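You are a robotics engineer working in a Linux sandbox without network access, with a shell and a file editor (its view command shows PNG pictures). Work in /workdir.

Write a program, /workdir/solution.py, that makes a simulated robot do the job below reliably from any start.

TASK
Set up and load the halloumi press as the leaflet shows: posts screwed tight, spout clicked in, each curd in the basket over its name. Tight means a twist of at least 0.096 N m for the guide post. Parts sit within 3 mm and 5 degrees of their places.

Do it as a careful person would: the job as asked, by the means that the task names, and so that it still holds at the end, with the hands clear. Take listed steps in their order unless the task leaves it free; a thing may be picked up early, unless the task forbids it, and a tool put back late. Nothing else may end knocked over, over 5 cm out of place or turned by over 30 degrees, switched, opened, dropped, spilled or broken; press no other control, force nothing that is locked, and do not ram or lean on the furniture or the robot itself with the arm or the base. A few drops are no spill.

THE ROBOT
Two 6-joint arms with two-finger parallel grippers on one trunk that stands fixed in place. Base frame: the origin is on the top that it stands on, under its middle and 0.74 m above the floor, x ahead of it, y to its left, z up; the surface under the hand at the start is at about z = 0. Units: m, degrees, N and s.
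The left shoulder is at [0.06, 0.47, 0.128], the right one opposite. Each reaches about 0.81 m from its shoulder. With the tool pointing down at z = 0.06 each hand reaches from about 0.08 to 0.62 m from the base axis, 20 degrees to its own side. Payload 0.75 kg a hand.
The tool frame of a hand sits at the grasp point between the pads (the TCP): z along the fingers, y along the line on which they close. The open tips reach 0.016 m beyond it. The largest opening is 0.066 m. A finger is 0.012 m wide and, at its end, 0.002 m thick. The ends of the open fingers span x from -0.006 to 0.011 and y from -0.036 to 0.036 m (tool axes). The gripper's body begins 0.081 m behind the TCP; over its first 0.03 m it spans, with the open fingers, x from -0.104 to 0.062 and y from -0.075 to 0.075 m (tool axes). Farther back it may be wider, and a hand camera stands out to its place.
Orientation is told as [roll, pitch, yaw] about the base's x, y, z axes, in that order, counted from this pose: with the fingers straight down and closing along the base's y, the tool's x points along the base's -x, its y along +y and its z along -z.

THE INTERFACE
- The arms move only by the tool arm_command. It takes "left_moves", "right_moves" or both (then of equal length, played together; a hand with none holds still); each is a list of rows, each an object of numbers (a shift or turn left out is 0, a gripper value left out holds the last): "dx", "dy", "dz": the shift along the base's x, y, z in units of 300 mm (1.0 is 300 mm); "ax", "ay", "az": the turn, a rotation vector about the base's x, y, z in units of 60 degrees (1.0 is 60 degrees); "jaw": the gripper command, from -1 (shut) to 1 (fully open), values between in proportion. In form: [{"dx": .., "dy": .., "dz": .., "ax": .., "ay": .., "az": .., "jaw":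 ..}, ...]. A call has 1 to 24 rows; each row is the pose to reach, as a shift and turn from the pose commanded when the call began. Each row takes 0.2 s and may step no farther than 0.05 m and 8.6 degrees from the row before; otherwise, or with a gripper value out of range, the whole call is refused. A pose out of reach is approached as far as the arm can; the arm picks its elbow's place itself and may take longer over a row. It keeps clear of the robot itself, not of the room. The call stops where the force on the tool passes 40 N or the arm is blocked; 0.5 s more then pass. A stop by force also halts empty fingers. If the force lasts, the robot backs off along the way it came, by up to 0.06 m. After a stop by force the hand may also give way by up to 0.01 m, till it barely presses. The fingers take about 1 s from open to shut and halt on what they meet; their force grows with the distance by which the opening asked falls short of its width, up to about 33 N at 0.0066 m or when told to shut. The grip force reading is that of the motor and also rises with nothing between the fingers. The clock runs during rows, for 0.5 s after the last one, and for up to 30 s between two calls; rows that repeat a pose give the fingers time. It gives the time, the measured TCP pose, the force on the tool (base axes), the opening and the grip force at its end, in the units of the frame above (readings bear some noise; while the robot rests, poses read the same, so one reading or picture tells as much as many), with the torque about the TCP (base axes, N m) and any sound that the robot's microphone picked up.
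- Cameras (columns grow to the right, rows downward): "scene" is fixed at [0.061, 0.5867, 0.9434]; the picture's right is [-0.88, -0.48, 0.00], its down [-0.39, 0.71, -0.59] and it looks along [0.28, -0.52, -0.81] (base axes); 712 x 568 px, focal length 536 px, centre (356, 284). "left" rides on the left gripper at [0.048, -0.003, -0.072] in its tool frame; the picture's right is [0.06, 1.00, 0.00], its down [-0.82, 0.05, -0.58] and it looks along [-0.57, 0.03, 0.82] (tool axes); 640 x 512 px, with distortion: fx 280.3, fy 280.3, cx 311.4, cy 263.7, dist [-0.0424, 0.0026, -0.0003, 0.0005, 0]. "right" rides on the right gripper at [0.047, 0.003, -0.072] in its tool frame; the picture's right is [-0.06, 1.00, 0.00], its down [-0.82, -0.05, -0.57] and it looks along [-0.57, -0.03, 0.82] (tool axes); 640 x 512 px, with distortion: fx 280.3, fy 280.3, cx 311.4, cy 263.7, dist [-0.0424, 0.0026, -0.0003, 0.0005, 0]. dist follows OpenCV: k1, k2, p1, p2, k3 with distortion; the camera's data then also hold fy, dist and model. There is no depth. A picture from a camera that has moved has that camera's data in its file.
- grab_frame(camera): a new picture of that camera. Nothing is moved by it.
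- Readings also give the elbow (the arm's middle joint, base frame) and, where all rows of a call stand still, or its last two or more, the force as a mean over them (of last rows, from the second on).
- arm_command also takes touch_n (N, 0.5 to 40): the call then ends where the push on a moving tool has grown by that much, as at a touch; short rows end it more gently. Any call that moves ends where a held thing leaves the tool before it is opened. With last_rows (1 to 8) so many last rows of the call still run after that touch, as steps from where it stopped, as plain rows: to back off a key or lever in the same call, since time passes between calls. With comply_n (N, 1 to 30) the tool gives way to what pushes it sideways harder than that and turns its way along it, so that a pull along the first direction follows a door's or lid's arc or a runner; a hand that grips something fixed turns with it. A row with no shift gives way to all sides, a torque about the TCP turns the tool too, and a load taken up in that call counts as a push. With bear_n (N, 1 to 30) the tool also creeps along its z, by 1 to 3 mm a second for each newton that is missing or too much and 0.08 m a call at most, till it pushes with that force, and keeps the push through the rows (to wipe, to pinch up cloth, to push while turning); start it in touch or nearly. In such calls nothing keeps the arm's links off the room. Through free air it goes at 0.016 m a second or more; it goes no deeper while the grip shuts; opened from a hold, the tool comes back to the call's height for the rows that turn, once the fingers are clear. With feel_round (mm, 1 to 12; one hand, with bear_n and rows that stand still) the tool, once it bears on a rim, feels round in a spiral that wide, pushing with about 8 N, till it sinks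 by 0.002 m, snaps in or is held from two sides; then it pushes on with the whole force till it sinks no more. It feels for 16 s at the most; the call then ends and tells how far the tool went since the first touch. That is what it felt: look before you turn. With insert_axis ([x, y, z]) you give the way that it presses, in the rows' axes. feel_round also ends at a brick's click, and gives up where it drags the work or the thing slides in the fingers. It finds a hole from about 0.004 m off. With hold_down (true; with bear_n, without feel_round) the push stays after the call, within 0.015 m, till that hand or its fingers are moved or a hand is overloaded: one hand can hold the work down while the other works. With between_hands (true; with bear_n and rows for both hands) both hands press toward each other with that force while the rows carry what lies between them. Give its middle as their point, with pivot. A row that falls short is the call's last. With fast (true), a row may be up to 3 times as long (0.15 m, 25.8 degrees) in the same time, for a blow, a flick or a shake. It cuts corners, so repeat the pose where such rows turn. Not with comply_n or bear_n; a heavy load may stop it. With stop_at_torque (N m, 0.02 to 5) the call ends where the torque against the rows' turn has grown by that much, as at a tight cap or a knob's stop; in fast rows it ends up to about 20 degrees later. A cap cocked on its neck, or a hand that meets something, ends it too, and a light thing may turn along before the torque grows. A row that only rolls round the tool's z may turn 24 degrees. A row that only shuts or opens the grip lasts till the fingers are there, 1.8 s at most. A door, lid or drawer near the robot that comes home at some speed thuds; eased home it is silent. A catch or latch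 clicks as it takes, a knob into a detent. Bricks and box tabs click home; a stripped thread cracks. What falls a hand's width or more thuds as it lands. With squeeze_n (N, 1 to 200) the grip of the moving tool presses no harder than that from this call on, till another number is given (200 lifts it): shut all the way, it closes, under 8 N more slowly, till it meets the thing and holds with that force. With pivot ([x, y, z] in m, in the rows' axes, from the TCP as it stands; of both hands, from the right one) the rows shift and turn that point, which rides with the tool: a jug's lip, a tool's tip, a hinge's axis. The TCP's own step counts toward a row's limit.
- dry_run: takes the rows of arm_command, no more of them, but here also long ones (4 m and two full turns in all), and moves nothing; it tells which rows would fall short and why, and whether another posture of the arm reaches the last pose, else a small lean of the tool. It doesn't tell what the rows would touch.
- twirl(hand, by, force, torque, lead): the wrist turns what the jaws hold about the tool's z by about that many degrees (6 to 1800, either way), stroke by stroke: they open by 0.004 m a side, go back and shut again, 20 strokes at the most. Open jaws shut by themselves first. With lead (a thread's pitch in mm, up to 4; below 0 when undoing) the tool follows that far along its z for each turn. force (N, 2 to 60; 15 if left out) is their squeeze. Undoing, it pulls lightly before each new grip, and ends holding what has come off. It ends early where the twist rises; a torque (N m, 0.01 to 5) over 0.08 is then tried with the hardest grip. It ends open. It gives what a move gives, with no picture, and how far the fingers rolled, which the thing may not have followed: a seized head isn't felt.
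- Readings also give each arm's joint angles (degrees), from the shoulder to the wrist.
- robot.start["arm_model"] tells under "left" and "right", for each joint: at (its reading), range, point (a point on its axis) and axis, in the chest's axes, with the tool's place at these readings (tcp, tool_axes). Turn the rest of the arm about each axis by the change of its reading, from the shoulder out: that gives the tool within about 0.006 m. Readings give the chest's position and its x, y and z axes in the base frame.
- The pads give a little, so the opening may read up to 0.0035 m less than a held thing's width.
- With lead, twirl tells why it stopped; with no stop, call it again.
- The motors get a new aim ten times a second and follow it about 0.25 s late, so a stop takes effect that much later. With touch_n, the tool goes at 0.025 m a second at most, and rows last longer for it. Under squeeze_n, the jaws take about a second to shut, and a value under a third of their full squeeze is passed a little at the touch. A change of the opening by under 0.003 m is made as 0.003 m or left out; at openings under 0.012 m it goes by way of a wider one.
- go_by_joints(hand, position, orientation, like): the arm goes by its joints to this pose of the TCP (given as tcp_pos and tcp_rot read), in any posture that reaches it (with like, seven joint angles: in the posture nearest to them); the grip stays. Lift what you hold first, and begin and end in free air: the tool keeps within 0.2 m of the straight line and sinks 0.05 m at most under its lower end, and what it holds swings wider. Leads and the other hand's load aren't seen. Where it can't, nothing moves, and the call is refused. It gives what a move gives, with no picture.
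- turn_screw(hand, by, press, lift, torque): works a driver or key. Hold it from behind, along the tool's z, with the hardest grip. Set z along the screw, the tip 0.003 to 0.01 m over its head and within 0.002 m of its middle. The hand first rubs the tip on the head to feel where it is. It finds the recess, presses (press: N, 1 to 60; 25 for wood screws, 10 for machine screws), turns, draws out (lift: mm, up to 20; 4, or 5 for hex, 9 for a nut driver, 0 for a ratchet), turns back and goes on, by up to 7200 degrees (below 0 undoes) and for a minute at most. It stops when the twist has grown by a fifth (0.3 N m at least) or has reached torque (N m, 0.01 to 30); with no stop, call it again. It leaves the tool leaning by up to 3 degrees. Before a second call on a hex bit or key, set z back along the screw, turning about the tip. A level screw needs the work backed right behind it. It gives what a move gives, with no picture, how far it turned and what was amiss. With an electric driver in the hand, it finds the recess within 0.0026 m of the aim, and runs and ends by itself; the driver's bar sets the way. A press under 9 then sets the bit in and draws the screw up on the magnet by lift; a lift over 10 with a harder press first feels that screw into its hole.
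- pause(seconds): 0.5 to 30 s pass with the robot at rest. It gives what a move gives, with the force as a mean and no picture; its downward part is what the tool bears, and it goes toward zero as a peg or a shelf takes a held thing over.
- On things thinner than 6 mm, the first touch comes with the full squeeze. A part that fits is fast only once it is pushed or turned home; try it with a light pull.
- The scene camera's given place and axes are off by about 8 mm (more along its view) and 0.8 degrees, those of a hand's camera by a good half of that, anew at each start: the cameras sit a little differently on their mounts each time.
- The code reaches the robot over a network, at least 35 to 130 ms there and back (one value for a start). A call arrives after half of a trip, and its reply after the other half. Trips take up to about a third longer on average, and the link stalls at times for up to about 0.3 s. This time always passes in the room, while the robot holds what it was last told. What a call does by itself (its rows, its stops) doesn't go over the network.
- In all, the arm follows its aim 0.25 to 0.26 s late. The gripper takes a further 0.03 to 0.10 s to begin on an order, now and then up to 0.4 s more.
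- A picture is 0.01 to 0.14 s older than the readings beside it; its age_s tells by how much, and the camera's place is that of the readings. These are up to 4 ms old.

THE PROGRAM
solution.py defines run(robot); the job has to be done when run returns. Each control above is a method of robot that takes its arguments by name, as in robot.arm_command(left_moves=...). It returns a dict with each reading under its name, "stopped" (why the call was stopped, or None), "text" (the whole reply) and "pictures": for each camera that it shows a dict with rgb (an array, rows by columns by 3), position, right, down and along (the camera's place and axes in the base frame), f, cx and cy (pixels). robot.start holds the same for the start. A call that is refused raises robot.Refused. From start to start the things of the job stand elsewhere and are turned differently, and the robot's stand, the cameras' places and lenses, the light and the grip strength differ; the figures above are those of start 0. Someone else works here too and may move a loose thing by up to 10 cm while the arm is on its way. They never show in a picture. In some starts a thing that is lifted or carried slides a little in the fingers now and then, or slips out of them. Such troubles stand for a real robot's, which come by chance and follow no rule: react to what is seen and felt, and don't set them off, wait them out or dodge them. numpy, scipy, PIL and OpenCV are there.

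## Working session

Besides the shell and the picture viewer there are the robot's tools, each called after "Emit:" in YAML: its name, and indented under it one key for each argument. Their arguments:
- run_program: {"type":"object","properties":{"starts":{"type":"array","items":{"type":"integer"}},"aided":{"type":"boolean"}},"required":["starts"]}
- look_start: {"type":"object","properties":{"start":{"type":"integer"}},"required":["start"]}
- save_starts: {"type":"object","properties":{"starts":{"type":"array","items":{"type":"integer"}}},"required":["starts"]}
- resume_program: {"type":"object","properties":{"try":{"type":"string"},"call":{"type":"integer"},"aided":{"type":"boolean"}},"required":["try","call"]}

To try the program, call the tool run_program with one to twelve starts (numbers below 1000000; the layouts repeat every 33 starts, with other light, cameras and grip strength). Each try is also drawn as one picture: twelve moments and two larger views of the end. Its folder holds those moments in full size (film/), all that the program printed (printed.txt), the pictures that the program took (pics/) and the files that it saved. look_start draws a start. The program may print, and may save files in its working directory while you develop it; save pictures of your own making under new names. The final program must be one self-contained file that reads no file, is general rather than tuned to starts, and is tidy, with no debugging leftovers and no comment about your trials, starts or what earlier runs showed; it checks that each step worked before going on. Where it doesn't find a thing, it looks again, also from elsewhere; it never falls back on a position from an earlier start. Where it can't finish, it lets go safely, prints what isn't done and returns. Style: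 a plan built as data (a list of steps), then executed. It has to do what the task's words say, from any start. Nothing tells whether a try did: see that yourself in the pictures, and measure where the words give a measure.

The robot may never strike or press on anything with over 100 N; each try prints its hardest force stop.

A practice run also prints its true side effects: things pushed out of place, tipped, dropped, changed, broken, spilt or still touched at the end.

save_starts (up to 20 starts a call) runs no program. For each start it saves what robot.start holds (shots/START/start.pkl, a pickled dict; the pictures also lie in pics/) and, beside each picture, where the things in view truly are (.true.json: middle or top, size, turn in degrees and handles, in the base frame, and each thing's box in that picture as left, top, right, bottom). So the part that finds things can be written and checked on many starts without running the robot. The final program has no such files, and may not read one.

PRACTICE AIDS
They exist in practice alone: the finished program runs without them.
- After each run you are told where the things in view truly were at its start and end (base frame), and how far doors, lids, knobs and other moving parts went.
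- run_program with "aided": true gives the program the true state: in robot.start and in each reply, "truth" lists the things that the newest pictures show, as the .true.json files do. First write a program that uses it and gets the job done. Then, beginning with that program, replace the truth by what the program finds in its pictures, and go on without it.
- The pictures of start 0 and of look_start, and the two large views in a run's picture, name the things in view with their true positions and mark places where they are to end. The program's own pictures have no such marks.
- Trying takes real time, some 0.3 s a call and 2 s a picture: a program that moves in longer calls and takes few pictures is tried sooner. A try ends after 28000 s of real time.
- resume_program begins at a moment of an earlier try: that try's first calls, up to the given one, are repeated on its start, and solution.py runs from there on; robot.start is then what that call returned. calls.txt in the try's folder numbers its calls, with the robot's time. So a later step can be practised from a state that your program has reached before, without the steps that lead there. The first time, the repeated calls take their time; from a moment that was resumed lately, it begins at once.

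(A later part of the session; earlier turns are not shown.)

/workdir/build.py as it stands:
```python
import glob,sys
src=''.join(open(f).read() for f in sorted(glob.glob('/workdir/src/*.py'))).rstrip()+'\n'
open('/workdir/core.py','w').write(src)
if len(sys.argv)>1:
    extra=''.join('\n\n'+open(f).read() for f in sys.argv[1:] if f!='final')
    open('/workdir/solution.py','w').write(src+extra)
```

```bash
cd /workdir && cat t_kin.py; cat src/a_base.py src/b_shapes.py
```

```text
# offline kinematic dry run of the whole plan: perfect moves, perfect sight
from dv import *
import sys, traceback
LEAN=[]
def send(a,c,**o):
    c=np.array(c); a.calls[0]+=1
    assert len(c)<=23,len(c)
    a.command=c[-1]; a.clicked=True; a.reply={'stopped':None,'text':'snap',a.hand+'_moment':[0,0,0.3*(a.jaw==0)]}
def drive(a,t,free=True,relax=True):
    send(a,list(t)+[t[-1]]*4*relax); a.reading=t[-1]-a.offsets
    if a.cargo: a.cargo.pose=a.tool@a.held
    if a.cargo and a.cargo.kind!='post':
        P=a.tool_at(t)@a.held; LEAN.append((a.cargo.kind,lean(P).max()/DEG,P[:,2,3].max(),len(t)))
    if not within_limits(t,5.5*DEG): LOG.append('LIMIT %s'%np.round(t[np.argmax(strain(t))]/DEG))
def grip(a,o,**k): a.jaw=min(o,WIDEST); a.opening=a.jaw if o>0 else .017
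def look(a):
    a.view=copy.copy(a.probe); a.view.opening=a.opening; a.view.stand_at(a.tool); return a.view
_sfa=Hands.sight_from_aside
def sfa(s,a,hover):
    c=s.clarity(a,hover); r=_sfa(s,a,hover); LOG.append('{c%.1f>%.1f}'%(c,s.clarity(a,a.tool))); return r
Hands.sight_from_aside=sfa
Arm.send,Arm.drive,Arm.grip,Arm.look=send,drive,grip,look
Table.refit=lambda s,t,v,*a,**k:True
Table.board_shift=lambda s,*a,**k:np.eye(4)
Workshop.fit_in_hand=lambda *a:None
import copy
Workshop.close_on=lambda s,a,t,w:(a.grip(0),setattr(a,'opening',w))
_take=Workshop.take
def take(s,t,leg):
    LOG.append('%s%d/%d(%.0f)'%(leg.arm.hand[0].upper(),lean(-t.pose@leg.grasp.tool)/DEG+.5,lean(-leg.target@leg.grasp.tool)/DEG+.5,leg.cost)+('' if leg.final else '>[%.2f %.2f]>'%tuple(leg.target[:2,3]))); _take(s,t,leg)
Workshop.take=take
_bs=best_stroke
def bs(*a):
    arm,S=_bs(*a); LOG.append('screw%s%d/%d'%(arm.hand[0].upper(),lean(-S[0])/DEG+.5,5*len(S)-5)); return arm,S
core.best_stroke=bs
K={'plain curd':'plain','mint curd':'mint','chilli curd':'chilli'}
def setup(st):
    A,V=load(st)
    for v in V: v.arm.probe=v
    del V
    s=Workshop.__new__(Workshop); s.arms=list(A.values()); s.parts={}; s.seated=set(); s.carried=s.busy=None
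    s.names=dict(zip(RING_Y,('plain','mint','plain','chilli'))); calls=[0]
    for a in s.arms: a.calls=calls; a.cargo=None; a.shunned=[]; a.clicked=False; a.friction=FRICTION; a.load=0; a.jaw=a.opening=WIDEST; a.reading=stance(a,*PARKED)-a.offsets
    s.things=[Thing(k,T) for k,T in pickle.load(open(f'v/things{st}.pkl','rb'))]
    TR=[t for t in truth(st) if t['name'] in K]; left=['plain','plain','mint','chilli']
    for t in s.all_of('curd'):
        for x in TR:
            if norm(np.array(x['centre'])[:2]-t.centre[:2])<.02 and not t.flavour: t.flavour=K[x['name']]; left.remove(t.flavour)
    for t in s.all_of('curd'):
        if not t.flavour: t.flavour=left.pop()
    return s
if __name__=='__main__':
  for st in map(int,sys.argv[1:]):
    SHOP=s=setup(st); t0=time.time(); out=[]; LOG=[]; ROWS=[]
    for step in PLAN:
        LOG.clear()
        try: s.fit(step,.75)
        except (Trouble,Defeat) as e:
            LOG.append('FAIL<%s @%s>'%(e,'/'.join(f.name for f in traceback.extract_tb(e.__traceback__)[2:5])))
            t=s.parts[step]; s.seated.add(step)
            t.pose=step.place(s.board); t.placed=True; s.carried=s.busy=None
            for a in s.arms: a.reading=stance(a,*PARKED)-a.offsets; a.jaw=a.opening=WIDEST; a.cargo=None
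        if LEAN and max(l[1] for l in LEAN)>12: LOG.append('{LEAN %.0f}'%max(l[1] for l in LEAN))
        ROWS+=[(sum(l[3] for l in LEAN),max([l[2] for l in LEAN]+[0]))]; LEAN.clear()
        txt=step.kind[:4]+':'+''.join(LOG)
        if 'FAIL' in txt or '{' in txt or 'LIMIT' in txt or step.kind in('post','beam','spout') or any('(%d)'%c in txt for c in range(13,99)): out.append(txt)
    print(st,'%.0fs'%(time.time()-t0),s.arms[0].calls,'rows %d z %.3f'%(np.sum(ROWS,0)[0],np.mean(ROWS[2:],0)[1]),*out,flush=True)
"""Sets up and loads the halloumi press in the order of its leaflet.

The arms first calibrate themselves from their own pictures. Every part has a
mesh model that is fitted to the edges in those pictures: on the table, in the
fingers and in its place. The job is a list of steps, each one checked by sight.
"""
import contextlib
import copy
import functools
import itertools
import re
from dataclasses import dataclass, replace

import cv2
import numpy as np
from scipy import sparse
from scipy.spatial import cKDTree
from scipy.spatial.transform import Rotation

MM = 0.001
DEG = np.pi / 180
UP = np.array([0.0, 0.0, 1.0])
HANDS = ("left", "right")
SIDE = {"left": 1, "right": -1}


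class Trouble(Exception):
    """Something did not go as it should, and may be tried again."""


class Defeat(Exception):
    """The job can't be finished."""


# ---------------------------------------------------------------- rigid poses

def turn(vector):
    return Rotation.from_rotvec(vector).as_matrix()


def turn_of(matrix):
    return Rotation.from_matrix(matrix).as_rotvec()


def spinner(axis):
    """A function that gives the rotations about this axis by an angle or an array of them."""
    cross = np.cross(np.eye(3), axis)
    return lambda a: np.eye(3) + np.multiply.outer(np.sin(a), cross) + np.multiply.outer(1 - np.cos(a), cross @ cross)


about_x, about_y, about_z = map(spinner, np.eye(3))


def pose(position=(0, 0, 0), rotation=np.eye(3)):
    T = np.zeros((*np.broadcast_shapes(np.shape(position)[:-1], rotation.shape[:-2]), 4, 4))
    T[..., :3, :3], T[..., :3, 3], T[..., 3, 3] = rotation, position, 1
    return T


def inverse(T):
    return pose(-T[:3, :3].T @ T[:3, 3], T[:3, :3].T)


def apply(T, points):
    """The points as the pose, or each of several poses, puts them."""
    return np.asarray(points) @ T[..., :3, :3].swapaxes(-1, -2) + (T[:3, 3] if T.ndim == 2 else T[..., None, :3, 3])


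def shifted(T, shift):
    return pose(T[..., :3, 3] + shift, T[..., :3, :3])


def nudged(T, twist):
    """T shifted by twist[:3] and turned about its own origin by twist[3:]."""
    return pose(T[:3, 3] + twist[:3], turn(twist[3:]) @ orthonormal(T[:3, :3]))


def twist_between(A, B):
    return np.r_[B[:3, 3] - A[:3, 3], turn_of(B[:3, :3] @ A[:3, :3].T)]


def norm(v):
    return np.linalg.norm(v, axis=-1)


def unit(v):
    return v / np.maximum(norm(v), 1e-12)[..., None]


def orthonormal(matrix):
    u, _, v = np.linalg.svd(matrix)
    return u @ v


def heading(T):
    return np.arctan2(T[1, 0], T[0, 0])


def lean(T):
    return np.arccos(np.clip(T[..., 2, 2], -1, 1))


def tool_axes(yaw, tilt=0.0):
    """Fingers down, then tilted by tilt toward the compass direction yaw."""
    return about_z(yaw) @ about_y(np.pi - tilt)


# ----------------------------------------------------------------- kinematics

LINKS = np.array([[0, 0, 0], [0, 0, 0], [0.05955, 0, 0.3], [0, 0, 0.2], [0, 0, 0.1], [0, 0, 0.1047]])
TCP_BEYOND_ROLL = 0.095
JOINT_LOW = np.array([-120, -95, 29, -130, 18, -166]) * DEG
JOINT_HIGH = np.array([120, 66, 165, 130, 120, 166]) * DEG


def forward(shoulder, q):
    """The tool pose, and each joint's point and axis, for one set of angles or many."""
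    R, p, points, axes = about_z(0 * q[..., 0]), shoulder, [], []
    for i, link in enumerate(LINKS):
        bends = i in (1, 2, 4)
        p = p + R @ link
        points.append(p)
        axes.append(R[..., 1 if bends else 2])
        R = R @ (about_y if bends else about_z)(q[..., i])
    return pose(p + R[..., 2] * TCP_BEYOND_ROLL, R), np.stack(points, -2), np.stack(axes, -2)


def backward(shoulder, T, least_elbow=0.0):
    """Joint angles with the elbow up and the wrist unflipped. Out of reach, the hand falls short."""
    wrist = T[..., :3, 3] - T[..., :3, 2] * (LINKS[5, 2] + TCP_BEYOND_ROLL) - shoulder
    upper, fore, crook = norm(LINKS[2]), LINKS[3, 2] + LINKS[4, 2], np.arctan2(LINKS[2, 0], LINKS[2, 2])
    bend = np.arccos(np.clip((norm(wrist) ** 2 - upper ** 2 - fore ** 2) / (2 * upper * fore), -1, 1))
    bend = np.maximum(bend, least_elbow - crook)
    waist = np.arctan2(wrist[..., 1], wrist[..., 0])
    lift = (np.arctan2(norm(wrist[..., :2]), wrist[..., 2]) - crook
            - np.arctan2(fore * np.sin(bend), upper + fore * np.cos(bend)))
    W = (about_z(waist) @ about_y(lift + bend + crook)).swapaxes(-1, -2) @ T[..., :3, :3]
    return np.stack([waist, lift, bend + crook, np.arctan2(W[..., 1, 2], W[..., 0, 2]),
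                     lean(W), np.arctan2(W[..., 2, 1], -W[..., 2, 0])], -1)


def within_limits(q, grace=0.0):
    return bool(((JOINT_LOW - grace < q) & (q < JOINT_HIGH + grace)).all())


# --------------------------------------------------------------------- shapes
# A shape is a list of lofts: stacks of closed rings of points, in millimetres.

def lathe(profile, x=0.0, y=0.0, sides=32):
    """A round body from (radius, height) pairs, bottom first and up the outside."""
    a = np.arange(sides) * 2 * np.pi / sides
    return np.array([np.c_[x + r * np.cos(a), y + r * np.sin(a), np.full(sides, z)] for r, z in profile])


def solid(*rings):
    """A convex body between anticlockwise rings, closed at both ends."""
    rings = np.array(rings, float)
    ends = [np.broadcast_to(ring.mean(0), ring.shape) for ring in (rings[0], rings[-1])]
    return np.array([ends[0], *rings, ends[1]])


def prism(outline, z0, z1):
    return solid(*[[(x, y, z) for x, y in outline] for z in (z0, z1)])


def box(x0, x1, y0, y1, z0, z1, chamfer=0):
    levels = [(chamfer, z0), (0, z0 + chamfer), (0, z1 - chamfer), (chamfer, z1)] if chamfer else [(0, z0), (0, z1)]
    return solid(*[[(x0 + c, y0 + c, z), (x1 - c, y0 + c, z), (x1 - c, y1 - c, z), (x0 + c, y1 - c, z)]
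                   for c, z in levels])


def hoop(inner, outer, z0, z1, x=0.0, y=0.0):
    return lathe([(outer, z0), (outer, z1), (inner, z1), (inner, z0)], x, y, 24)


def mirrored(loft):
    return loft[:, ::-1] * [1, -1, 1]


class Shape:
    """Triangles (what it hides), edge samples (what it looks like) and skin points (what it touches).
    The true edges may stray from the samples by its roughness."""

    def __init__(self, lofts, step=2.0, grain=3.0, rough=0.15):
        self.lofts = [rings.reshape(-1, 3) * MM for rings in lofts]
        triangles, edges = [], []
        for rings in lofts:
            ahead = np.roll(rings, -1, 1)
            a, b, c, d = rings[:-1], ahead[:-1], ahead[1:], rings[1:]
            normal = unit(np.cross(c - a, d - b))
            triangles += [np.stack([a, b, c], 2), np.stack([a, c, d], 2)]
            padded = np.concatenate([-normal[:1], normal, -normal[-1:]])
            edges.append(np.stack([rings, ahead, padded[:-1], padded[1:]], 2).reshape(-1, 4, 3))
            walls = slice(int(np.ptp(rings[0], axis=0).max() == 0),
                          len(a) - int(np.ptp(rings[-1], axis=0).max() == 0))
            edges.append(np.stack([a, d, np.roll(normal, 1, 1), normal], 2)[walls].reshape(-1, 4, 3))
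        triangles = np.concatenate([t.reshape(-1, 3, 3) for t in triangles])
        area = norm(np.cross(triangles[:, 1] - triangles[:, 0], triangles[:, 2] - triangles[:, 0])) / 2
        self.triangles = triangles[area > 1e-6] * MM

        edges = np.concatenate(edges)
        count = np.ceil(norm(edges[:, 1] - edges[:, 0]) / step).astype(int)
        share = np.concatenate([(np.arange(n) + 0.5) / max(n, 1) for n in count])[:, None]
        edges = np.repeat(edges, count, 0)
        self.points = (edges[:, 0] * (1 - share) + edges[:, 1] * share) * MM
        self.tangents = unit(edges[:, 1] - edges[:, 0])
        self.normals = edges[:, 2:]
        self.crease = (self.normals[:, 0] * self.normals[:, 1]).sum(1) < 0.7
        self.rough = np.full(len(edges), rough * MM)

        rng = np.random.default_rng(0)
        chosen = rng.choice(len(area), int(6 * area.sum() / grain ** 2), p=area / area.sum())
        skin = np.einsum("nk,nkd->nd", rng.dirichlet([1, 1, 1], len(chosen)), triangles[chosen])
        skin = np.vstack([self.points[self.crease] / MM, skin])
        self.skin = skin[np.unique(np.floor(skin / grain), axis=0, return_index=True)[1]] * MM
        corners = self.triangles.reshape(-1, 3)
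        self.centre = (corners.min(0) + corners.max(0)) / 2
        self.radius = norm(corners - self.centre).max()


# The board's frame: origin on the table under the middle of its top, x away from the names.
DECK = 86
FRONT = -50
DECK_HALF = np.array([50, 180]) * MM
RING_Y = (99, 33, -33, -99)
NAME_Y = {99: 99, 33: 42}
STUD_Y = 157
STUD_TOP = 95.5
CUP_SEAT = (-105, 0, 8.7)
CRADLE_SEAT = (FRONT - 0.6, 0, 66.5)
PEG_Y = 66
PEG_TOP = 55
BEAM_TOP = 16
POST_LENGTH, POST_WIDTH = 125, 18
CURD_HEIGHT = 44
BASKET_FLOOR = 3.7
FOLLOWER_HEIGHT = 30
SLATE_TOP = 5.3

SPOUT_FLOOR = prism([(0, -11.8), (21.5, -11.8), (49.7, -7), (49.7, 7), (21.5, 11.8), (0, 11.8)], 0, 2.5)
SPOUT_WALLS = [box(0, 21.5, 9.3, 11.8, 2.5, 16), prism([(21.5, 9.3), (49.7, 4.3), (49.7, 7), (21.5, 11.9)], 2.5, 10.7)]
BOARD_SIDES = [box(-60, 60, 130, 160, 0, 61, 1.5), box(-70, FRONT, 13, 16.4, 66.5, 71.5),
               lathe([(3.7, DECK), (3.7, STUD_TOP), (0, STUD_TOP)], 0, STUD_Y, 16)]
SHAPES = {
    "board": Shape([box(FRONT, -FRONT, -180, 180, 61, DECK, 2), box(-139, -39.5, -34, 34, 0, 7.5),
                    box(-39.5, -8.5, -130, 130, 0, 7), box(-70, FRONT, -16.4, 16.4, 59, 66.5),
                    hoop(24.1, 28.1, 7.5, 13.5, CUP_SEAT[0]), *[hoop(27, 31.7, DECK, 91, 0, y) for y in RING_Y],
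                    *BOARD_SIDES, *map(mirrored, BOARD_SIDES)], step=3),
    "beam": Shape([box(-18, 18, -176, 176, 0, BEAM_TOP, 0.6),
                   *[lathe([(10, BEAM_TOP), (10, BEAM_TOP - 0.5)], 0, y, 24) for y in (-STUD_Y, STUD_Y)],
                   *[lathe([(6, BEAM_TOP), (6, 50), (3.7, PEG_TOP), (0, PEG_TOP)], 0, y, 16)
                     for y in (-PEG_Y, PEG_Y)]]),
    "post": Shape([lathe([(0, 0), (15.5, 0), (15.5, 12), (9, 12), (9, 115), (6, POST_LENGTH), (0, POST_LENGTH)])]),
    "cup": Shape([lathe([(0, 0), (22.8, 0), (26.2, 46), (23, 46), (20.7, 5), (20, 3.6), (18.6, 3), (0, 3)])],
                 rough=0.3),
    "spout": Shape([SPOUT_FLOOR, *SPOUT_WALLS, *map(mirrored, SPOUT_WALLS)], step=1.5, grain=2),
    "basket": Shape([lathe([(0, 0), (24.9, 0), (29, 35.8), (26.1, 35.8), (22.9, 6), (22.2, 4.4), (20.7, BASKET_FLOOR),
                            (0, BASKET_FLOOR)])], rough=0.6),
    "curd": Shape([lathe([(0, 0), (18, 0), (19.4, 0.4), (20.4, 1.4), (20.9, 2.8), (24.3, 41.5), (24, 42.8),
                          (23.1, 43.7), (21.8, CURD_HEIGHT), (0, CURD_HEIGHT)])]),
    "follower": Shape([lathe([(0, 0), (22.65, 0), (23.45, 0.8), (23.45, 7.2), (22.65, 8), (8.8, 8), (8.8, 29.5),
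                              (8.3, FOLLOWER_HEIGHT), (0, FOLLOWER_HEIGHT)])]),
    "weight": Shape([lathe([(6.5, 0), (24.8, 0), (24.8, 29.8), (6.5, 29.8), (6.5, 0)])]),
    "leaflet": Shape([solid([(0, -210, 4), (3, -210, 4), (3, 210, 4), (0, 210, 4)],
                            [(148, -210, 266), (151, -210, 266), (151, 210, 266), (148, 210, 266)]),
                      box(3, 160, -210, 210, 0, 4)], step=6, grain=6),
    "slate": Shape([box(-165, 165, -33.6, 33.6, 0, SLATE_TOP)], step=4, grain=4),
}

# The robot's own bases and pole; one finger in the tool's axes, its gripping face at y = 0; the gripper's body.
FIXTURES = Shape([*[lathe([(103, 0), (103, 170), (0, 170)], 60, y) for y in (-470, 470)],
                  lathe([(58, 0), (58, 45), (40, 45), (40, 110), (30, 110), (30, 700), (0, 700)], -18)],
                 step=5, grain=5)
FINGER_BLADE = solid([(-28, 5, -56), (22, 5, -56), (22, 28.5, -56), (-28, 28.5, -56)],
                     [(-25, 4, -42), (21.5, 4, -42), (21.5, 28, -42), (-25, 28, -42)],
                     [(-2, 0, 15.4), (7, 0, 17.9), (7, 2, 17.9), (-2, 2, 15.4)])
FINGER_ROOT = box(-20, 27, 7, 29, -76, -42)
FINGERS = {1: Shape([FINGER_BLADE, FINGER_ROOT], step=4, grain=5),
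           -1: Shape([mirrored(FINGER_BLADE), mirrored(FINGER_ROOT)], step=4, grain=5)}
GRIPPER_BODY = Shape([box(-22, 22, -76, 76, -100, -76), box(-108, -30, -25, 25, -130, -81),
                      box(26, 64, -9, 9, -93, -70), lathe([(0, -220), (48, -220), (48, -135), (32, -104)], sides=12)],
                     step=8, grain=12)
```

```bash
cd /workdir && python3 build.py final && cmp solution.py core.py && wc -l solution.py && python3 -c "import solution; print(len(solution.PLAN))" && grep -n "open(\|truth\|pickle\|print(" solution.py; python3 -m pyflakes solution.py 2>&1 | head; cp solution.py final_039.py
```

```text
2113 solution.py
19
2111:        print(f"Stopped, for {reason}. Not done: {'; '.join(map(str, left))}.")
python3.13: No module named pyflakes
```

Emit:
run_program:
  starts: [300,301,302,303,304,305,306,307,308,309,310,311]

```text
start 300: the program ran to its end; ended at 4288 s after 1730 calls; force stops 0; side effects: none; picture: runs/039_start300/film.png
truly, at the start (base frame, m): draining board middle [0.428, -0.093, 0.048], turned -91.0 degrees; whey cup middle [0.241, -0.146, 0.023], turned -80.0 degrees; rush basket middle [0.225, 0.245, 0.018], turned 82.0 degrees; plain curd middle [0.539, -0.564, 0.022], turned -144.0 degrees; curd follower middle [0.531, 0.339, 0.015], turned -159.0 degrees; rush basket middle [0.341, 0.203, 0.018], turned 14.0 degrees; mint curd middle [0.421, -0.589, 0.022], turned 5.0 degrees; curd follower middle [0.432, 0.159, 0.015], turned -76.0 degrees; rush basket middle [0.676, 0.175, 0.018], turned -175.0 degrees; plain curd middle [0.149, -0.239, 0.022], turned 71.0 degrees; curd follower middle [0.32, 0.307, 0.015], turned -59.0 degrees; rush basket middle [0.547, 0.189, 0.018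], turned 53.0 degrees; chilli curd middle [0.403, -0.427, 0.022], turned -103.0 degrees; curd follower middle [0.428, 0.289, 0.015], turned -112.0 degrees; press beam middle [0.142, -0.011, 0.028], turned 92.0 degrees; press weight middle [0.379, -0.519, 0.015], turned 9.0 degrees
truly, at the end (base frame, m): draining board middle [0.422, -0.096, 0.048], turned -93.0 degrees; whey cup middle [0.356, -0.093, 0.031], turned 107.0 degrees; rush basket middle [0.462, -0.064, 0.103], turned 18.0 degrees; plain curd middle [0.46, -0.132, 0.111], turned 145.0 degrees; curd follower middle [0.457, -0.197, 0.148], turned 176.0 degrees; rush basket middle [0.466, 0.001, 0.103], turned 33.0 degrees; mint curd middle [0.463, -0.064, 0.111], turned -81.0 degrees; curd follower middle [0.465, 0.002, 0.148], turned 42.0 degrees; rush basket middle [0.456, -0.198, 0.103], turned 55.0 degrees; plain curd middle [0.466, 0.002, 0.111], turned 159.0 degrees; curd follower middle [0.463, -0.065, 0.148], turned -156.0 degrees; rush basket middle [0.46, -0.131, 0.103], turned 158.0 degrees; chilli curd middle [0.458, -0.199, 0.111], turned 43.0 degrees; curd follower middle [0.46, -0.131, 0.148], turned 154.0 degrees; press beam middle [0.461, -0.098, 0.19], turned -92.0 degrees; press weight middle [0.465, -0.032, 0.194], turned 160.0 degrees

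start 301: the program ran to its end; ended at 4684 s after 1817 calls; force stops 0; side effects: none; picture: runs/039_start301/film.png
truly, at the start (base frame, m): draining board middle [0.447, 0.06, 0.048], turned -95.0 degrees; whey cup middle [0.287, -0.054, 0.023], turned -95.0 degrees; rush basket middle [0.109, 0.142, 0.018], turned -1.0 degrees; plain curd middle [0.449, -0.233, 0.026], turned 37.0 degrees; curd follower middle [0.089, 0.226, 0.015], turned 18.0 degrees; rush basket middle [0.353, 0.369, 0.018], turned -127.0 degrees; mint curd middle [0.106, -0.077, 0.022], turned -7.0 degrees; curd follower middle [0.324, 0.448, 0.015], turned -180.0 degrees; rush basket middle [0.673, 0.468, 0.018], turned -138.0 degrees; plain curd middle [0.284, -0.369, 0.022], turned -105.0 degrees; curd follower middle [0.23, 0.454, 0.015], turned -61.0 degrees; rush basket middle [0.639, 0.327, 0.018], turned -114.0 degrees; chilli curd middle [0.585, -0.355, 0.022], turned 74.0 degrees; curd follower middle [0.524, 0.332, 0.015], turned 146.0 degrees; press beam middle [0.215, 0.048, 0.028], turned -92.0 degrees; press weight middle [0.397, -0.432, 0.015], turned 64.0 degrees
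truly, at the end (base frame, m): draining board middle [0.45, 0.061, 0.048], turned -96.0 degrees; whey cup middle [0.386, 0.067, 0.032], turned -81.0 degrees; rush basket middle [0.48, -0.042, 0.103], turned -30.0 degrees; plain curd middle [0.502, 0.156, 0.111], turned -101.0 degrees; curd follower middle [0.486, 0.024, 0.148], turned 91.0 degrees; rush basket middle [0.493, 0.089, 0.103], turned 122.0 degrees; mint curd middle [0.494, 0.089, 0.111], turned 77.0 degrees; curd follower middle [0.493, 0.089, 0.148], turned 78.0 degrees; rush basket middle [0.487, 0.025, 0.103], turned 119.0 degrees; plain curd middle [0.487, 0.025, 0.111], turned 178.0 degrees; curd follower middle [0.48, -0.043, 0.148], turned 141.0 degrees; rush basket middle [0.5, 0.155, 0.103], turned -37.0 degrees; chilli curd middle [0.479, -0.041, 0.111], turned -75.0 degrees; curd follower middle [0.501, 0.154, 0.148], turned -92.0 degrees; press beam middle [0.491, 0.056, 0.19], turned -96.0 degrees; press weight middle [0.485, -0.01, 0.194], turned 25.0 degrees

start 302: the program ran to its end; ended at 3595 s after 1398 calls; force stops 0; side effects: none; picture: runs/039_start302/film.png
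truly, at the start (base frame, m): draining board middle [0.402, 0.007, 0.048], turned -94.0 degrees; whey cup middle [0.248, -0.1, 0.023], turned -86.0 degrees; rush basket middle [0.244, 0.339, 0.018], turned 30.0 degrees; plain curd middle [0.251, -0.311, 0.022], turned -151.0 degrees; curd follower middle [0.237, 0.236, 0.015], turned 161.0 degrees; rush basket middle [0.347, 0.252, 0.018], turned -163.0 degrees; mint curd middle [0.083, -0.139, 0.022], turned -101.0 degrees; curd follower middle [0.079, 0.103, 0.015], turned -148.0 degrees; rush basket middle [0.323, 0.451, 0.018], turned 163.0 degrees; plain curd middle [0.586, -0.39, 0.022], turned 21.0 degrees; curd follower middle [0.248, 0.075, 0.015], turned -94.0 degrees; rush basket middle [0.438, 0.332, 0.018], turned 33.0 degrees; chilli curd middle [0.345, -0.353, 0.022], turned 47.0 degrees; curd follower middle [0.631, 0.31, 0.015], turned 70.0 degrees; press beam middle [0.17, 0.0, 0.028], turned -90.0 degrees; press weight middle [0.253, -0.404, 0.015], turned -173.0 degrees
truly, at the end (base frame, m): draining board middle [0.406, 0.008, 0.048], turned -94.0 degrees; whey cup middle [0.341, 0.013, 0.031], turned 42.0 degrees; rush basket middle [0.438, -0.093, 0.103], turned -78.0 degrees; plain curd middle [0.441, -0.028, 0.111], turned 123.0 degrees; curd follower middle [0.439, -0.093, 0.148], turned -135.0 degrees; rush basket middle [0.447, 0.038, 0.103], turned 118.0 degrees; mint curd middle [0.447, 0.037, 0.111], turned -60.0 degrees; curd follower middle [0.453, 0.105, 0.148], turned -32.0 degrees; rush basket middle [0.453, 0.104, 0.103], turned 77.0 degrees; plain curd middle [0.453, 0.106, 0.111], turned -11.0 degrees; curd follower middle [0.447, 0.038, 0.148], turned -7.0 degrees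; rush basket middle [0.442, -0.027, 0.103], turned -98.0 degrees; chilli curd middle [0.438, -0.093, 0.111], turned -159.0 degrees; curd follower middle [0.442, -0.027, 0.148], turned -4.0 degrees; press beam middle [0.446, 0.004, 0.19], turned -94.0 degrees; press weight middle [0.441, -0.061, 0.194], turned -13.0 degrees

start 303: the program ran to its end; ended at 3807 s after 1492 calls; force stops 0; side effects: none; picture: runs/039_start303/film.png
truly, at the start (base frame, m): draining board middle [0.42, 0.059, 0.048], turned -89.0 degrees; whey cup middle [0.329, -0.295, 0.023], turned 63.0 degrees; rush basket middle [0.466, 0.493, 0.018], turned -3.0 degrees; plain curd middle [0.339, -0.459, 0.022], turned 159.0 degrees; curd follower middle [0.319, 0.506, 0.015], turned -128.0 degrees; rush basket middle [0.31, 0.403, 0.018], turned -96.0 degrees; mint curd middle [0.219, 0.032, 0.022], turned -31.0 degrees; curd follower middle [0.168, 0.275, 0.015], turned -73.0 degrees; rush basket middle [0.248, 0.131, 0.018], turned -49.0 degrees; plain curd middle [0.47, -0.36, 0.022], turned 1.0 degrees; curd follower middle [0.389, 0.318, 0.015], turned -166.0 degrees; chilli curd middle [0.528, -0.282, 0.022], turned -42.0 degrees; curd follower middle [0.252, 0.264, 0.015], turned -162.0 degrees; press beam middle [0.109, -0.029, 0.028], turned -84.0 degrees; press weight middle [0.265, -0.053, 0.015], turned -19.0 degrees; press weight middle [0.397, -0.376, 0.015], turned 76.0 degrees
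truly, at the end (base frame, m): draining board middle [0.432, 0.067, 0.048], turned -96.0 degrees; whey cup middle [0.368, 0.073, 0.031], turned 6.0 degrees; rush basket middle [0.467, 0.03, 0.103], turned -120.0 degrees; plain curd middle [0.468, 0.031, 0.111], turned 116.0 degrees; curd follower middle [0.476, 0.096, 0.148], turned 69.0 degrees; rush basket middle [0.474, 0.096, 0.103], turned 155.0 degrees; mint curd middle [0.476, 0.096, 0.111], turned 114.0 degrees; curd follower middle [0.468, 0.031, 0.148], turned 19.0 degrees; rush basket middle [0.461, -0.036, 0.103], turned -2.0 degrees; plain curd middle [0.483, 0.162, 0.111], turned 154.0 degrees; curd follower middle [0.462, -0.034, 0.148], turned -126.0 degrees; rush basket middle [0.482, 0.161, 0.103], turned -116.0 degrees; chilli curd middle [0.461, -0.035, 0.111], turned 20.0 degrees; curd follower middle [0.482, 0.163, 0.148], turned -130.0 degrees; press beam middle [0.473, 0.062, 0.19], turned 84.0 degrees; press weight middle [0.479, 0.127, 0.194], turned 73.0 degrees

start 304: the program ran to its end; ended at 3644 s after 1439 calls; force stops 0; side effects: none; picture: runs/039_start304/film.png
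truly, at the start (base frame, m): draining board middle [0.397, 0.057, 0.048], turned -84.0 degrees; whey cup middle [0.247, -0.293, 0.023], turned -94.0 degrees; rush basket middle [0.217, 0.324, 0.018], turned 36.0 degrees; plain curd middle [0.507, -0.271, 0.022], turned -87.0 degrees; curd follower middle [0.506, 0.458, 0.015], turned 162.0 degrees; rush basket middle [0.074, 0.13, 0.018], turned 42.0 degrees; mint curd middle [0.359, -0.418, 0.022], turned -52.0 degrees; curd follower middle [0.213, 0.471, 0.015], turned -109.0 degrees; rush basket middle [0.327, 0.342, 0.018], turned 146.0 degrees; plain curd middle [0.655, -0.236, 0.022], turned -90.0 degrees; curd follower middle [0.352, 0.492, 0.015], turned 107.0 degrees; rush basket middle [0.629, 0.357, 0.018], turned 25.0 degrees; chilli curd middle [0.125, 0.0, 0.022], turned -43.0 degrees; curd follower middle [0.463, 0.382, 0.015], turned 93.0 degrees; press beam middle [0.24, 0.083, 0.028], turned -89.0 degrees; press weight middle [0.125, -0.229, 0.015], turned -63.0 degrees
truly, at the end (base frame, m): draining board middle [0.397, 0.058, 0.048], turned -85.0 degrees; whey cup middle [0.333, 0.053, 0.031], turned 153.0 degrees; rush basket middle [0.428, 0.16, 0.103], turned -146.0 degrees; plain curd middle [0.429, 0.16, 0.111], turned -149.0 degrees; curd follower middle [0.434, 0.094, 0.148], turned -162.0 degrees; rush basket middle [0.434, 0.094, 0.103], turned 144.0 degrees; mint curd middle [0.433, 0.094, 0.111], turned -84.0 degrees; curd follower middle [0.446, -0.038, 0.148], turned -36.0 degrees; rush basket middle [0.445, -0.038, 0.103], turned 32.0 degrees; plain curd middle [0.439, 0.028, 0.111], turned -107.0 degrees; curd follower middle [0.439, 0.029, 0.148], turned 158.0 degrees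; rush basket middle [0.439, 0.028, 0.103], turned -28.0 degrees; chilli curd middle [0.445, -0.038, 0.111], turned 91.0 degrees; curd follower middle [0.428, 0.161, 0.148], turned 8.0 degrees; press beam middle [0.438, 0.06, 0.19], turned -85.0 degrees; press weight middle [0.433, 0.126, 0.194], turned 25.0 degrees

start 305: the program ran to its end; ended at 4060 s after 1566 calls; force stops 0; side effects: none; picture: runs/039_start305/film.png
truly, at the start (base frame, m): draining board middle [0.441, 0.004, 0.048], turned -85.0 degrees; whey cup middle [0.285, -0.077, 0.023], turned -97.0 degrees; rush basket middle [0.338, 0.445, 0.018], turned 140.0 degrees; plain curd middle [0.491, -0.234, 0.028], turned -114.0 degrees; curd follower middle [0.493, 0.444, 0.015], turned -15.0 degrees; rush basket middle [0.078, 0.143, 0.018], turned 138.0 degrees; mint curd middle [0.323, -0.46, 0.022], turned 76.0 degrees; curd follower middle [0.307, 0.337, 0.015], turned 132.0 degrees; rush basket middle [0.688, 0.358, 0.018], turned -86.0 degrees; plain curd middle [0.369, -0.367, 0.022], turned 102.0 degrees; curd follower middle [0.252, 0.19, 0.015], turned 114.0 degrees; rush basket middle [0.544, 0.279, 0.018], turned -159.0 degrees; chilli curd middle [0.466, -0.495, 0.022], turned 5.0 degrees; curd follower middle [0.42, 0.28, 0.015], turned -34.0 degrees; press beam middle [0.174, -0.039, 0.028], turned -95.0 degrees; press weight middle [0.586, -0.388, 0.015], turned 5.0 degrees
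truly, at the end (base frame, m): draining board middle [0.44, 0.003, 0.048], turned -86.0 degrees; whey cup middle [0.375, -0.001, 0.031], turned -86.0 degrees; rush basket middle [0.473, 0.104, 0.103], turned 100.0 degrees; plain curd middle [0.472, 0.104, 0.111], turned -100.0 degrees; curd follower middle [0.479, 0.039, 0.148], turned -138.0 degrees; rush basket middle [0.482, -0.028, 0.103], turned 104.0 degrees; mint curd middle [0.479, 0.037, 0.111], turned 50.0 degrees; curd follower middle [0.486, -0.091, 0.148], turned 54.0 degrees; rush basket middle [0.486, -0.093, 0.103], turned 180.0 degrees; plain curd middle [0.483, -0.027, 0.111], turned -157.0 degrees; curd follower middle [0.482, -0.027, 0.148], turned 73.0 degrees; rush basket middle [0.478, 0.038, 0.103], turned -163.0 degrees; chilli curd middle [0.486, -0.093, 0.111], turned 121.0 degrees; curd follower middle [0.473, 0.104, 0.148], turned -7.0 degrees; press beam middle [0.48, 0.005, 0.19], turned -86.0 degrees; press weight middle [0.476, 0.071, 0.194], turned -20.0 degrees

start 306: the program ran to its end; ended at 3610 s after 1437 calls; force stops 0; side effects: none; picture: runs/039_start306/film.png
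truly, at the start (base frame, m): draining board middle [0.472, -0.051, 0.048], turned -89.0 degrees; whey cup middle [0.312, -0.131, 0.023], turned -92.0 degrees; rush basket middle [0.156, 0.201, 0.018], turned 82.0 degrees; plain curd middle [0.469, -0.575, 0.022], turned -151.0 degrees; curd follower middle [0.367, 0.343, 0.015], turned 136.0 degrees; rush basket middle [0.222, 0.336, 0.018], turned 34.0 degrees; mint curd middle [0.171, -0.304, 0.022], turned -136.0 degrees; curd follower middle [0.128, 0.028, 0.015], turned -160.0 degrees; rush basket middle [0.537, 0.204, 0.018], turned -145.0 degrees; plain curd middle [0.326, -0.325, 0.028], turned -64.0 degrees; curd follower middle [0.438, 0.223, 0.015], turned 122.0 degrees; rush basket middle [0.322, 0.239, 0.018], turned -121.0 degrees; chilli curd middle [0.218, -0.422, 0.022], turned -111.0 degrees; curd follower middle [0.613, 0.335, 0.015], turned -122.0 degrees; press beam middle [0.228, -0.052, 0.028], turned -91.0 degrees; press weight middle [0.27, -0.538, 0.015], turned 158.0 degrees
truly, at the end (base frame, m): draining board middle [0.471, -0.053, 0.048], turned -89.0 degrees; whey cup middle [0.406, -0.055, 0.031], turned -101.0 degrees; rush basket middle [0.509, 0.047, 0.103], turned 38.0 degrees; plain curd middle [0.511, 0.048, 0.111], turned 179.0 degrees; curd follower middle [0.514, -0.151, 0.148], turned 77.0 degrees; rush basket middle [0.51, -0.019, 0.103], turned 94.0 degrees; mint curd middle [0.51, -0.02, 0.111], turned -9.0 degrees; curd follower middle [0.509, 0.047, 0.148], turned 134.0 degrees; rush basket middle [0.512, -0.151, 0.103], turned -138.0 degrees; plain curd middle [0.51, -0.085, 0.111], turned 79.0 degrees; curd follower middle [0.512, -0.084, 0.148], turned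 48.0 degrees; rush basket middle [0.51, -0.085, 0.103], turned 158.0 degrees; chilli curd middle [0.513, -0.151, 0.111], turned 54.0 degrees; curd follower middle [0.51, -0.018, 0.148], turned -129.0 degrees; press beam middle [0.512, -0.051, 0.19], turned -89.0 degrees; press weight middle [0.514, -0.117, 0.194], turned 136.0 degrees

start 307: the program ran to its end; ended at 4120 s after 1630 calls; force stops 0; side effects: none; picture: runs/039_start307/film.png
truly, at the start (base frame, m): draining board middle [0.424, -0.049, 0.048], turned -90.0 degrees; whey cup middle [0.269, -0.096, 0.023], turned -83.0 degrees; rush basket middle [0.488, 0.283, 0.018], turned -156.0 degrees; plain curd middle [0.572, -0.446, 0.022], turned 74.0 degrees; curd follower middle [0.212, 0.304, 0.015], turned -54.0 degrees; rush basket middle [0.157, 0.173, 0.018], turned 74.0 degrees; mint curd middle [0.53, -0.335, 0.025], turned 143.0 degrees; curd follower middle [0.33, 0.325, 0.015], turned 136.0 degrees; rush basket middle [0.252, 0.087, 0.018], turned 167.0 degrees; plain curd middle [0.336, -0.306, 0.028], turned -108.0 degrees; curd follower middle [0.409, 0.185, 0.015], turned -87.0 degrees; rush basket middle [0.464, 0.378, 0.018], turned 146.0 degrees; chilli curd middle [0.295, -0.497, 0.022], turned 118.0 degrees; curd follower middle [0.609, 0.405, 0.015], turned -30.0 degrees; press beam middle [0.145, -0.117, 0.028], turned 93.0 degrees; press weight middle [0.222, -0.387, 0.015], turned 86.0 degrees
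truly, at the end (base frame, m): draining board middle [0.423, -0.052, 0.048], turned -91.0 degrees; whey cup middle [0.356, -0.051, 0.031], turned 66.0 degrees; rush basket middle [0.462, -0.085, 0.103], turned 84.0 degrees; plain curd middle [0.464, 0.045, 0.111], turned 36.0 degrees; curd follower middle [0.461, -0.151, 0.148], turned -76.0 degrees; rush basket middle [0.462, -0.019, 0.103], turned 51.0 degrees; mint curd middle [0.463, -0.02, 0.111], turned -135.0 degrees; curd follower middle [0.464, 0.046, 0.148], turned 128.0 degrees; rush basket middle [0.463, 0.046, 0.103], turned -163.0 degrees; plain curd middle [0.461, -0.085, 0.111], turned 19.0 degrees; curd follower middle [0.462, -0.086, 0.148], turned -50.0 degrees; rush basket middle [0.461, -0.151, 0.103], turned -147.0 degrees; chilli curd middle [0.46, -0.151, 0.111], turned -78.0 degrees; curd follower middle [0.462, -0.019, 0.148], turned -128.0 degrees; press beam middle [0.463, -0.052, 0.19], turned 89.0 degrees; press weight middle [0.463, -0.118, 0.194], turned -58.0 degrees

start 308: the program ran to its end; ended at 3795 s after 1550 calls; force stops 2, the hardest at 40 N; side effects: none; picture: runs/039_start308/film.png
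truly, at the start (base frame, m): draining board middle [0.421, 0.15, 0.048], turned -90.0 degrees; whey cup middle [0.289, 0.048, 0.023], turned -85.0 degrees; rush basket middle [0.233, 0.586, 0.018], turned -122.0 degrees; plain curd middle [0.277, -0.175, 0.022], turned -172.0 degrees; curd follower middle [0.293, 0.499, 0.015], turned -98.0 degrees; rush basket middle [0.366, 0.407, 0.018], turned -103.0 degrees; mint curd middle [0.268, -0.259, 0.022], turned -101.0 degrees; curd follower middle [0.362, 0.525, 0.015], turned -88.0 degrees; rush basket middle [0.485, 0.444, 0.018], turned -164.0 degrees; plain curd middle [0.419, -0.319, 0.022], turned -122.0 degrees; curd follower middle [0.195, 0.485, 0.015], turned 25.0 degrees; rush basket middle [0.62, 0.486, 0.018], turned -150.0 degrees; chilli curd middle [0.427, -0.406, 0.022], turned 58.0 degrees; curd follower middle [0.492, 0.601, 0.015], turned 83.0 degrees; press beam middle [0.209, 0.137, 0.028], turned -94.0 degrees; press weight middle [0.585, -0.235, 0.015], turned 116.0 degrees
truly, at the end (base frame, m): draining board middle [0.421, 0.15, 0.048], turned -91.0 degrees; whey cup middle [0.356, 0.151, 0.031], turned 26.0 degrees; rush basket middle [0.463, 0.248, 0.103], turned 171.0 degrees; plain curd middle [0.461, 0.248, 0.111], turned -61.0 degrees; curd follower middle [0.461, 0.249, 0.148], turned 171.0 degrees; rush basket middle [0.459, 0.05, 0.103], turned -53.0 degrees; mint curd middle [0.461, 0.182, 0.111], turned -4.0 degrees; curd follower middle [0.459, 0.116, 0.148], turned -22.0 degrees; rush basket middle [0.461, 0.182, 0.103], turned 81.0 degrees; plain curd middle [0.458, 0.115, 0.111], turned -36.0 degrees; curd follower middle [0.458, 0.049, 0.148], turned 166.0 degrees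; rush basket middle [0.46, 0.115, 0.103], turned 111.0 degrees; chilli curd middle [0.459, 0.05, 0.111], turned 118.0 degrees; curd follower middle [0.46, 0.183, 0.148], turned 152.0 degrees; press beam middle [0.46, 0.149, 0.19], turned 89.0 degrees; press weight middle [0.458, 0.084, 0.194], turned -140.0 degrees

start 309: the program ran to its end; ended at 3933 s after 1574 calls; force stops 0; side effects: none; picture: runs/039_start309/film.png
truly, at the start (base frame, m): draining board middle [0.428, -0.004, 0.048], turned -90.0 degrees; whey cup middle [0.221, -0.147, 0.023], turned -37.0 degrees; rush basket middle [0.222, 0.086, 0.018], turned -144.0 degrees; plain curd middle [0.477, -0.301, 0.022], turned 156.0 degrees; curd follower middle [0.447, 0.271, 0.015], turned 88.0 degrees; rush basket middle [0.182, 0.218, 0.018], turned 105.0 degrees; mint curd middle [0.297, -0.39, 0.022], turned -164.0 degrees; curd follower middle [0.311, 0.449, 0.015], turned -30.0 degrees; rush basket middle [0.355, 0.302, 0.018], turned 179.0 degrees; plain curd middle [0.31, -0.518, 0.022], turned -109.0 degrees; curd follower middle [0.266, 0.168, 0.015], turned 95.0 degrees; rush basket middle [0.534, 0.472, 0.018], turned -88.0 degrees; chilli curd middle [0.294, -0.317, 0.022], turned 178.0 degrees; curd follower middle [0.533, 0.384, 0.015], turned -4.0 degrees; press beam middle [0.098, -0.024, 0.028], turned 96.0 degrees; press weight middle [0.486, -0.55, 0.015], turned 48.0 degrees
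truly, at the end (base frame, m): draining board middle [0.425, -0.003, 0.048], turned -91.0 degrees; whey cup middle [0.359, -0.003, 0.031], turned 91.0 degrees; rush basket middle [0.463, -0.036, 0.103], turned 157.0 degrees; plain curd middle [0.465, 0.096, 0.111], turned 134.0 degrees; curd follower middle [0.463, -0.102, 0.148], turned 110.0 degrees; rush basket middle [0.462, -0.101, 0.103], turned -179.0 degrees; mint curd middle [0.464, 0.029, 0.111], turned 166.0 degrees; curd follower middle [0.463, -0.036, 0.148], turned -154.0 degrees; rush basket middle [0.465, 0.094, 0.103], turned 142.0 degrees; plain curd middle [0.463, -0.037, 0.111], turned -139.0 degrees; curd follower middle [0.463, 0.03, 0.148], turned -2.0 degrees; rush basket middle [0.463, 0.03, 0.103], turned 167.0 degrees; chilli curd middle [0.463, -0.101, 0.111], turned -18.0 degrees; curd follower middle [0.464, 0.095, 0.148], turned -48.0 degrees; press beam middle [0.465, -0.004, 0.19], turned 90.0 degrees; press weight middle [0.465, -0.07, 0.194], turned 26.0 degrees

start 310: the program ran to its end; ended at 3965 s after 1554 calls; force stops 0; side effects: none; picture: runs/039_start310/film.png
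truly, at the start (base frame, m): draining board middle [0.457, 0.063, 0.048], turned -91.0 degrees; whey cup middle [0.267, -0.01, 0.023], turned -92.0 degrees; rush basket middle [0.621, 0.496, 0.018], turned 74.0 degrees; plain curd middle [0.38, -0.175, 0.028], turned -94.0 degrees; curd follower middle [0.279, 0.144, 0.015], turned -119.0 degrees; rush basket middle [0.345, 0.293, 0.018], turned -99.0 degrees; mint curd middle [0.458, -0.409, 0.022], turned 46.0 degrees; curd follower middle [0.256, 0.37, 0.015], turned 7.0 degrees; rush basket middle [0.507, 0.392, 0.018], turned -23.0 degrees; plain curd middle [0.566, -0.234, 0.026], turned 149.0 degrees; curd follower middle [0.342, 0.423, 0.015], turned 156.0 degrees; rush basket middle [0.463, 0.293, 0.018], turned -93.0 degrees; chilli curd middle [0.4, -0.265, 0.022], turned -63.0 degrees; curd follower middle [0.664, 0.337, 0.015], turned 91.0 degrees; press beam middle [0.142, -0.014, 0.028], turned 110.0 degrees; press weight middle [0.181, -0.342, 0.015], turned -53.0 degrees
truly, at the end (base frame, m): draining board middle [0.456, 0.063, 0.048], turned -91.0 degrees; whey cup middle [0.39, 0.064, 0.031], turned 18.0 degrees; rush basket middle [0.498, 0.16, 0.103], turned 66.0 degrees; plain curd middle [0.498, 0.162, 0.111], turned -27.0 degrees; curd follower middle [0.499, 0.161, 0.148], turned 82.0 degrees; rush basket middle [0.497, 0.095, 0.103], turned -86.0 degrees; mint curd middle [0.496, 0.095, 0.111], turned -15.0 degrees; curd follower middle [0.495, 0.029, 0.148], turned 59.0 degrees; rush basket middle [0.494, 0.029, 0.103], turned -145.0 degrees; plain curd middle [0.495, 0.028, 0.111], turned -123.0 degrees; curd follower middle [0.497, 0.095, 0.148], turned -138.0 degrees; rush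 basket middle [0.491, -0.037, 0.103], turned -64.0 degrees; chilli curd middle [0.491, -0.037, 0.111], turned -4.0 degrees; curd follower middle [0.491, -0.038, 0.148], turned 90.0 degrees; press beam middle [0.495, 0.062, 0.19], turned -91.0 degrees; press weight middle [0.493, -0.004, 0.194], turned 51.0 degrees

start 311: the program ran to its end; ended at 3935 s after 1583 calls; force stops 0; side effects: none; picture: runs/039_start311/film.png
truly, at the start (base frame, m): draining board middle [0.427, -0.045, 0.048], turned -86.0 degrees; whey cup middle [0.229, 0.031, 0.023], turned -156.0 degrees; rush basket middle [0.324, 0.346, 0.018], turned 23.0 degrees; plain curd middle [0.715, -0.453, 0.022], turned -32.0 degrees; curd follower middle [0.146, 0.199, 0.015], turned 178.0 degrees; rush basket middle [0.269, 0.122, 0.018], turned 86.0 degrees; mint curd middle [0.318, -0.39, 0.022], turned 132.0 degrees; curd follower middle [0.36, 0.245, 0.015], turned 19.0 degrees; rush basket middle [0.487, 0.212, 0.018], turned -113.0 degrees; plain curd middle [0.642, -0.373, 0.022], turned 11.0 degrees; curd follower middle [0.62, 0.305, 0.015], turned 124.0 degrees; rush basket middle [0.639, 0.188, 0.018], turned 66.0 degrees; chilli curd middle [0.579, -0.451, 0.022], turned -52.0 degrees; curd follower middle [0.572, 0.416, 0.015], turned -90.0 degrees; press beam middle [0.118, -0.042, 0.028], turned -81.0 degrees; press weight middle [0.573, -0.575, 0.015], turned 172.0 degrees
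truly, at the end (base frame, m): draining board middle [0.428, -0.044, 0.048], turned -85.0 degrees; whey cup middle [0.362, -0.049, 0.031], turned -160.0 degrees; rush basket middle [0.464, -0.008, 0.103], turned 88.0 degrees; plain curd middle [0.469, -0.075, 0.111], turned -20.0 degrees; curd follower middle [0.458, 0.056, 0.148], turned 168.0 degrees; rush basket middle [0.459, 0.057, 0.103], turned 98.0 degrees; mint curd middle [0.465, -0.007, 0.111], turned 145.0 degrees; curd follower middle [0.47, -0.072, 0.148], turned 98.0 degrees; rush basket middle [0.47, -0.075, 0.103], turned -102.0 degrees; plain curd middle [0.46, 0.057, 0.111], turned 15.0 degrees; curd follower middle [0.465, -0.006, 0.148], turned 114.0 degrees; rush basket middle [0.475, -0.139, 0.103], turned 102.0 degrees; chilli curd middle [0.475, -0.139, 0.111], turned -1.0 degrees; curd follower middle [0.475, -0.139, 0.148], turned -100.0 degrees; press beam middle [0.466, -0.04, 0.19], turned -85.0 degrees; press weight middle [0.461, 0.026, 0.194], turned 161.0 degrees
```

```bash
cd /workdir; for d in runs/039_*; do echo "$d: $(wc -c < $d/printed.txt) $(head -c 300 $d/printed.txt)"; done; ls runs/039_start300 | head; cat t_pl.py; head -5 runs/039_start300/calls.txt | cut -c1-300
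```

```text
runs/039_start300: 0 
runs/039_start301: 0 
runs/039_start302: 0 
runs/039_start303: 0 
runs/039_start304: 0 
runs/039_start305: 0 
runs/039_start306: 0 
runs/039_start307: 0 
runs/039_start308: 0 
runs/039_start309: 0 
runs/039_start310: 0 
runs/039_start311: 0 
calls.txt
film
film.png
pics
printed.txt
solution.py
# first measure after each placement, per kind
import glob,re,sys,numpy as np
for pat in sys.argv[1:]:
    D={}
    for f in sorted(glob.glob(pat+'/log.txt')):
        pend=None
        for l in open(f):
            m=re.match(r'\[\d+\] (\w+) .* tilt (\d+)/(\d+).* final',l)
            if m: pend=m.group(1)
            m=re.search(r'PLACE (\w+) \[([^\]]*)\] misfit (\S+)',l)
            if m and m.group(1)==pend:
                v=np.array(m.group(2).split(),float); pend=None
                if np.isfinite(float(m.group(3))): D.setdefault(m.group(1),[]).append(np.hypot(*v[:2]))
    print(pat)
    for k,v in D.items(): v=np.array(v); print('  %-9s n %2d median %.1f  p90 %.1f  >1.6: %d  >2.25: %d'%(k,len(v),np.median(v),np.percentile(v,90),(v>1.6).sum(),(v>2.25).sum()))
1 4.1 s arm_command
2 8.0 s arm_command
3 12.2 s arm_command
4 15.2 s arm_command
5 15.2 s grab_frame
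```

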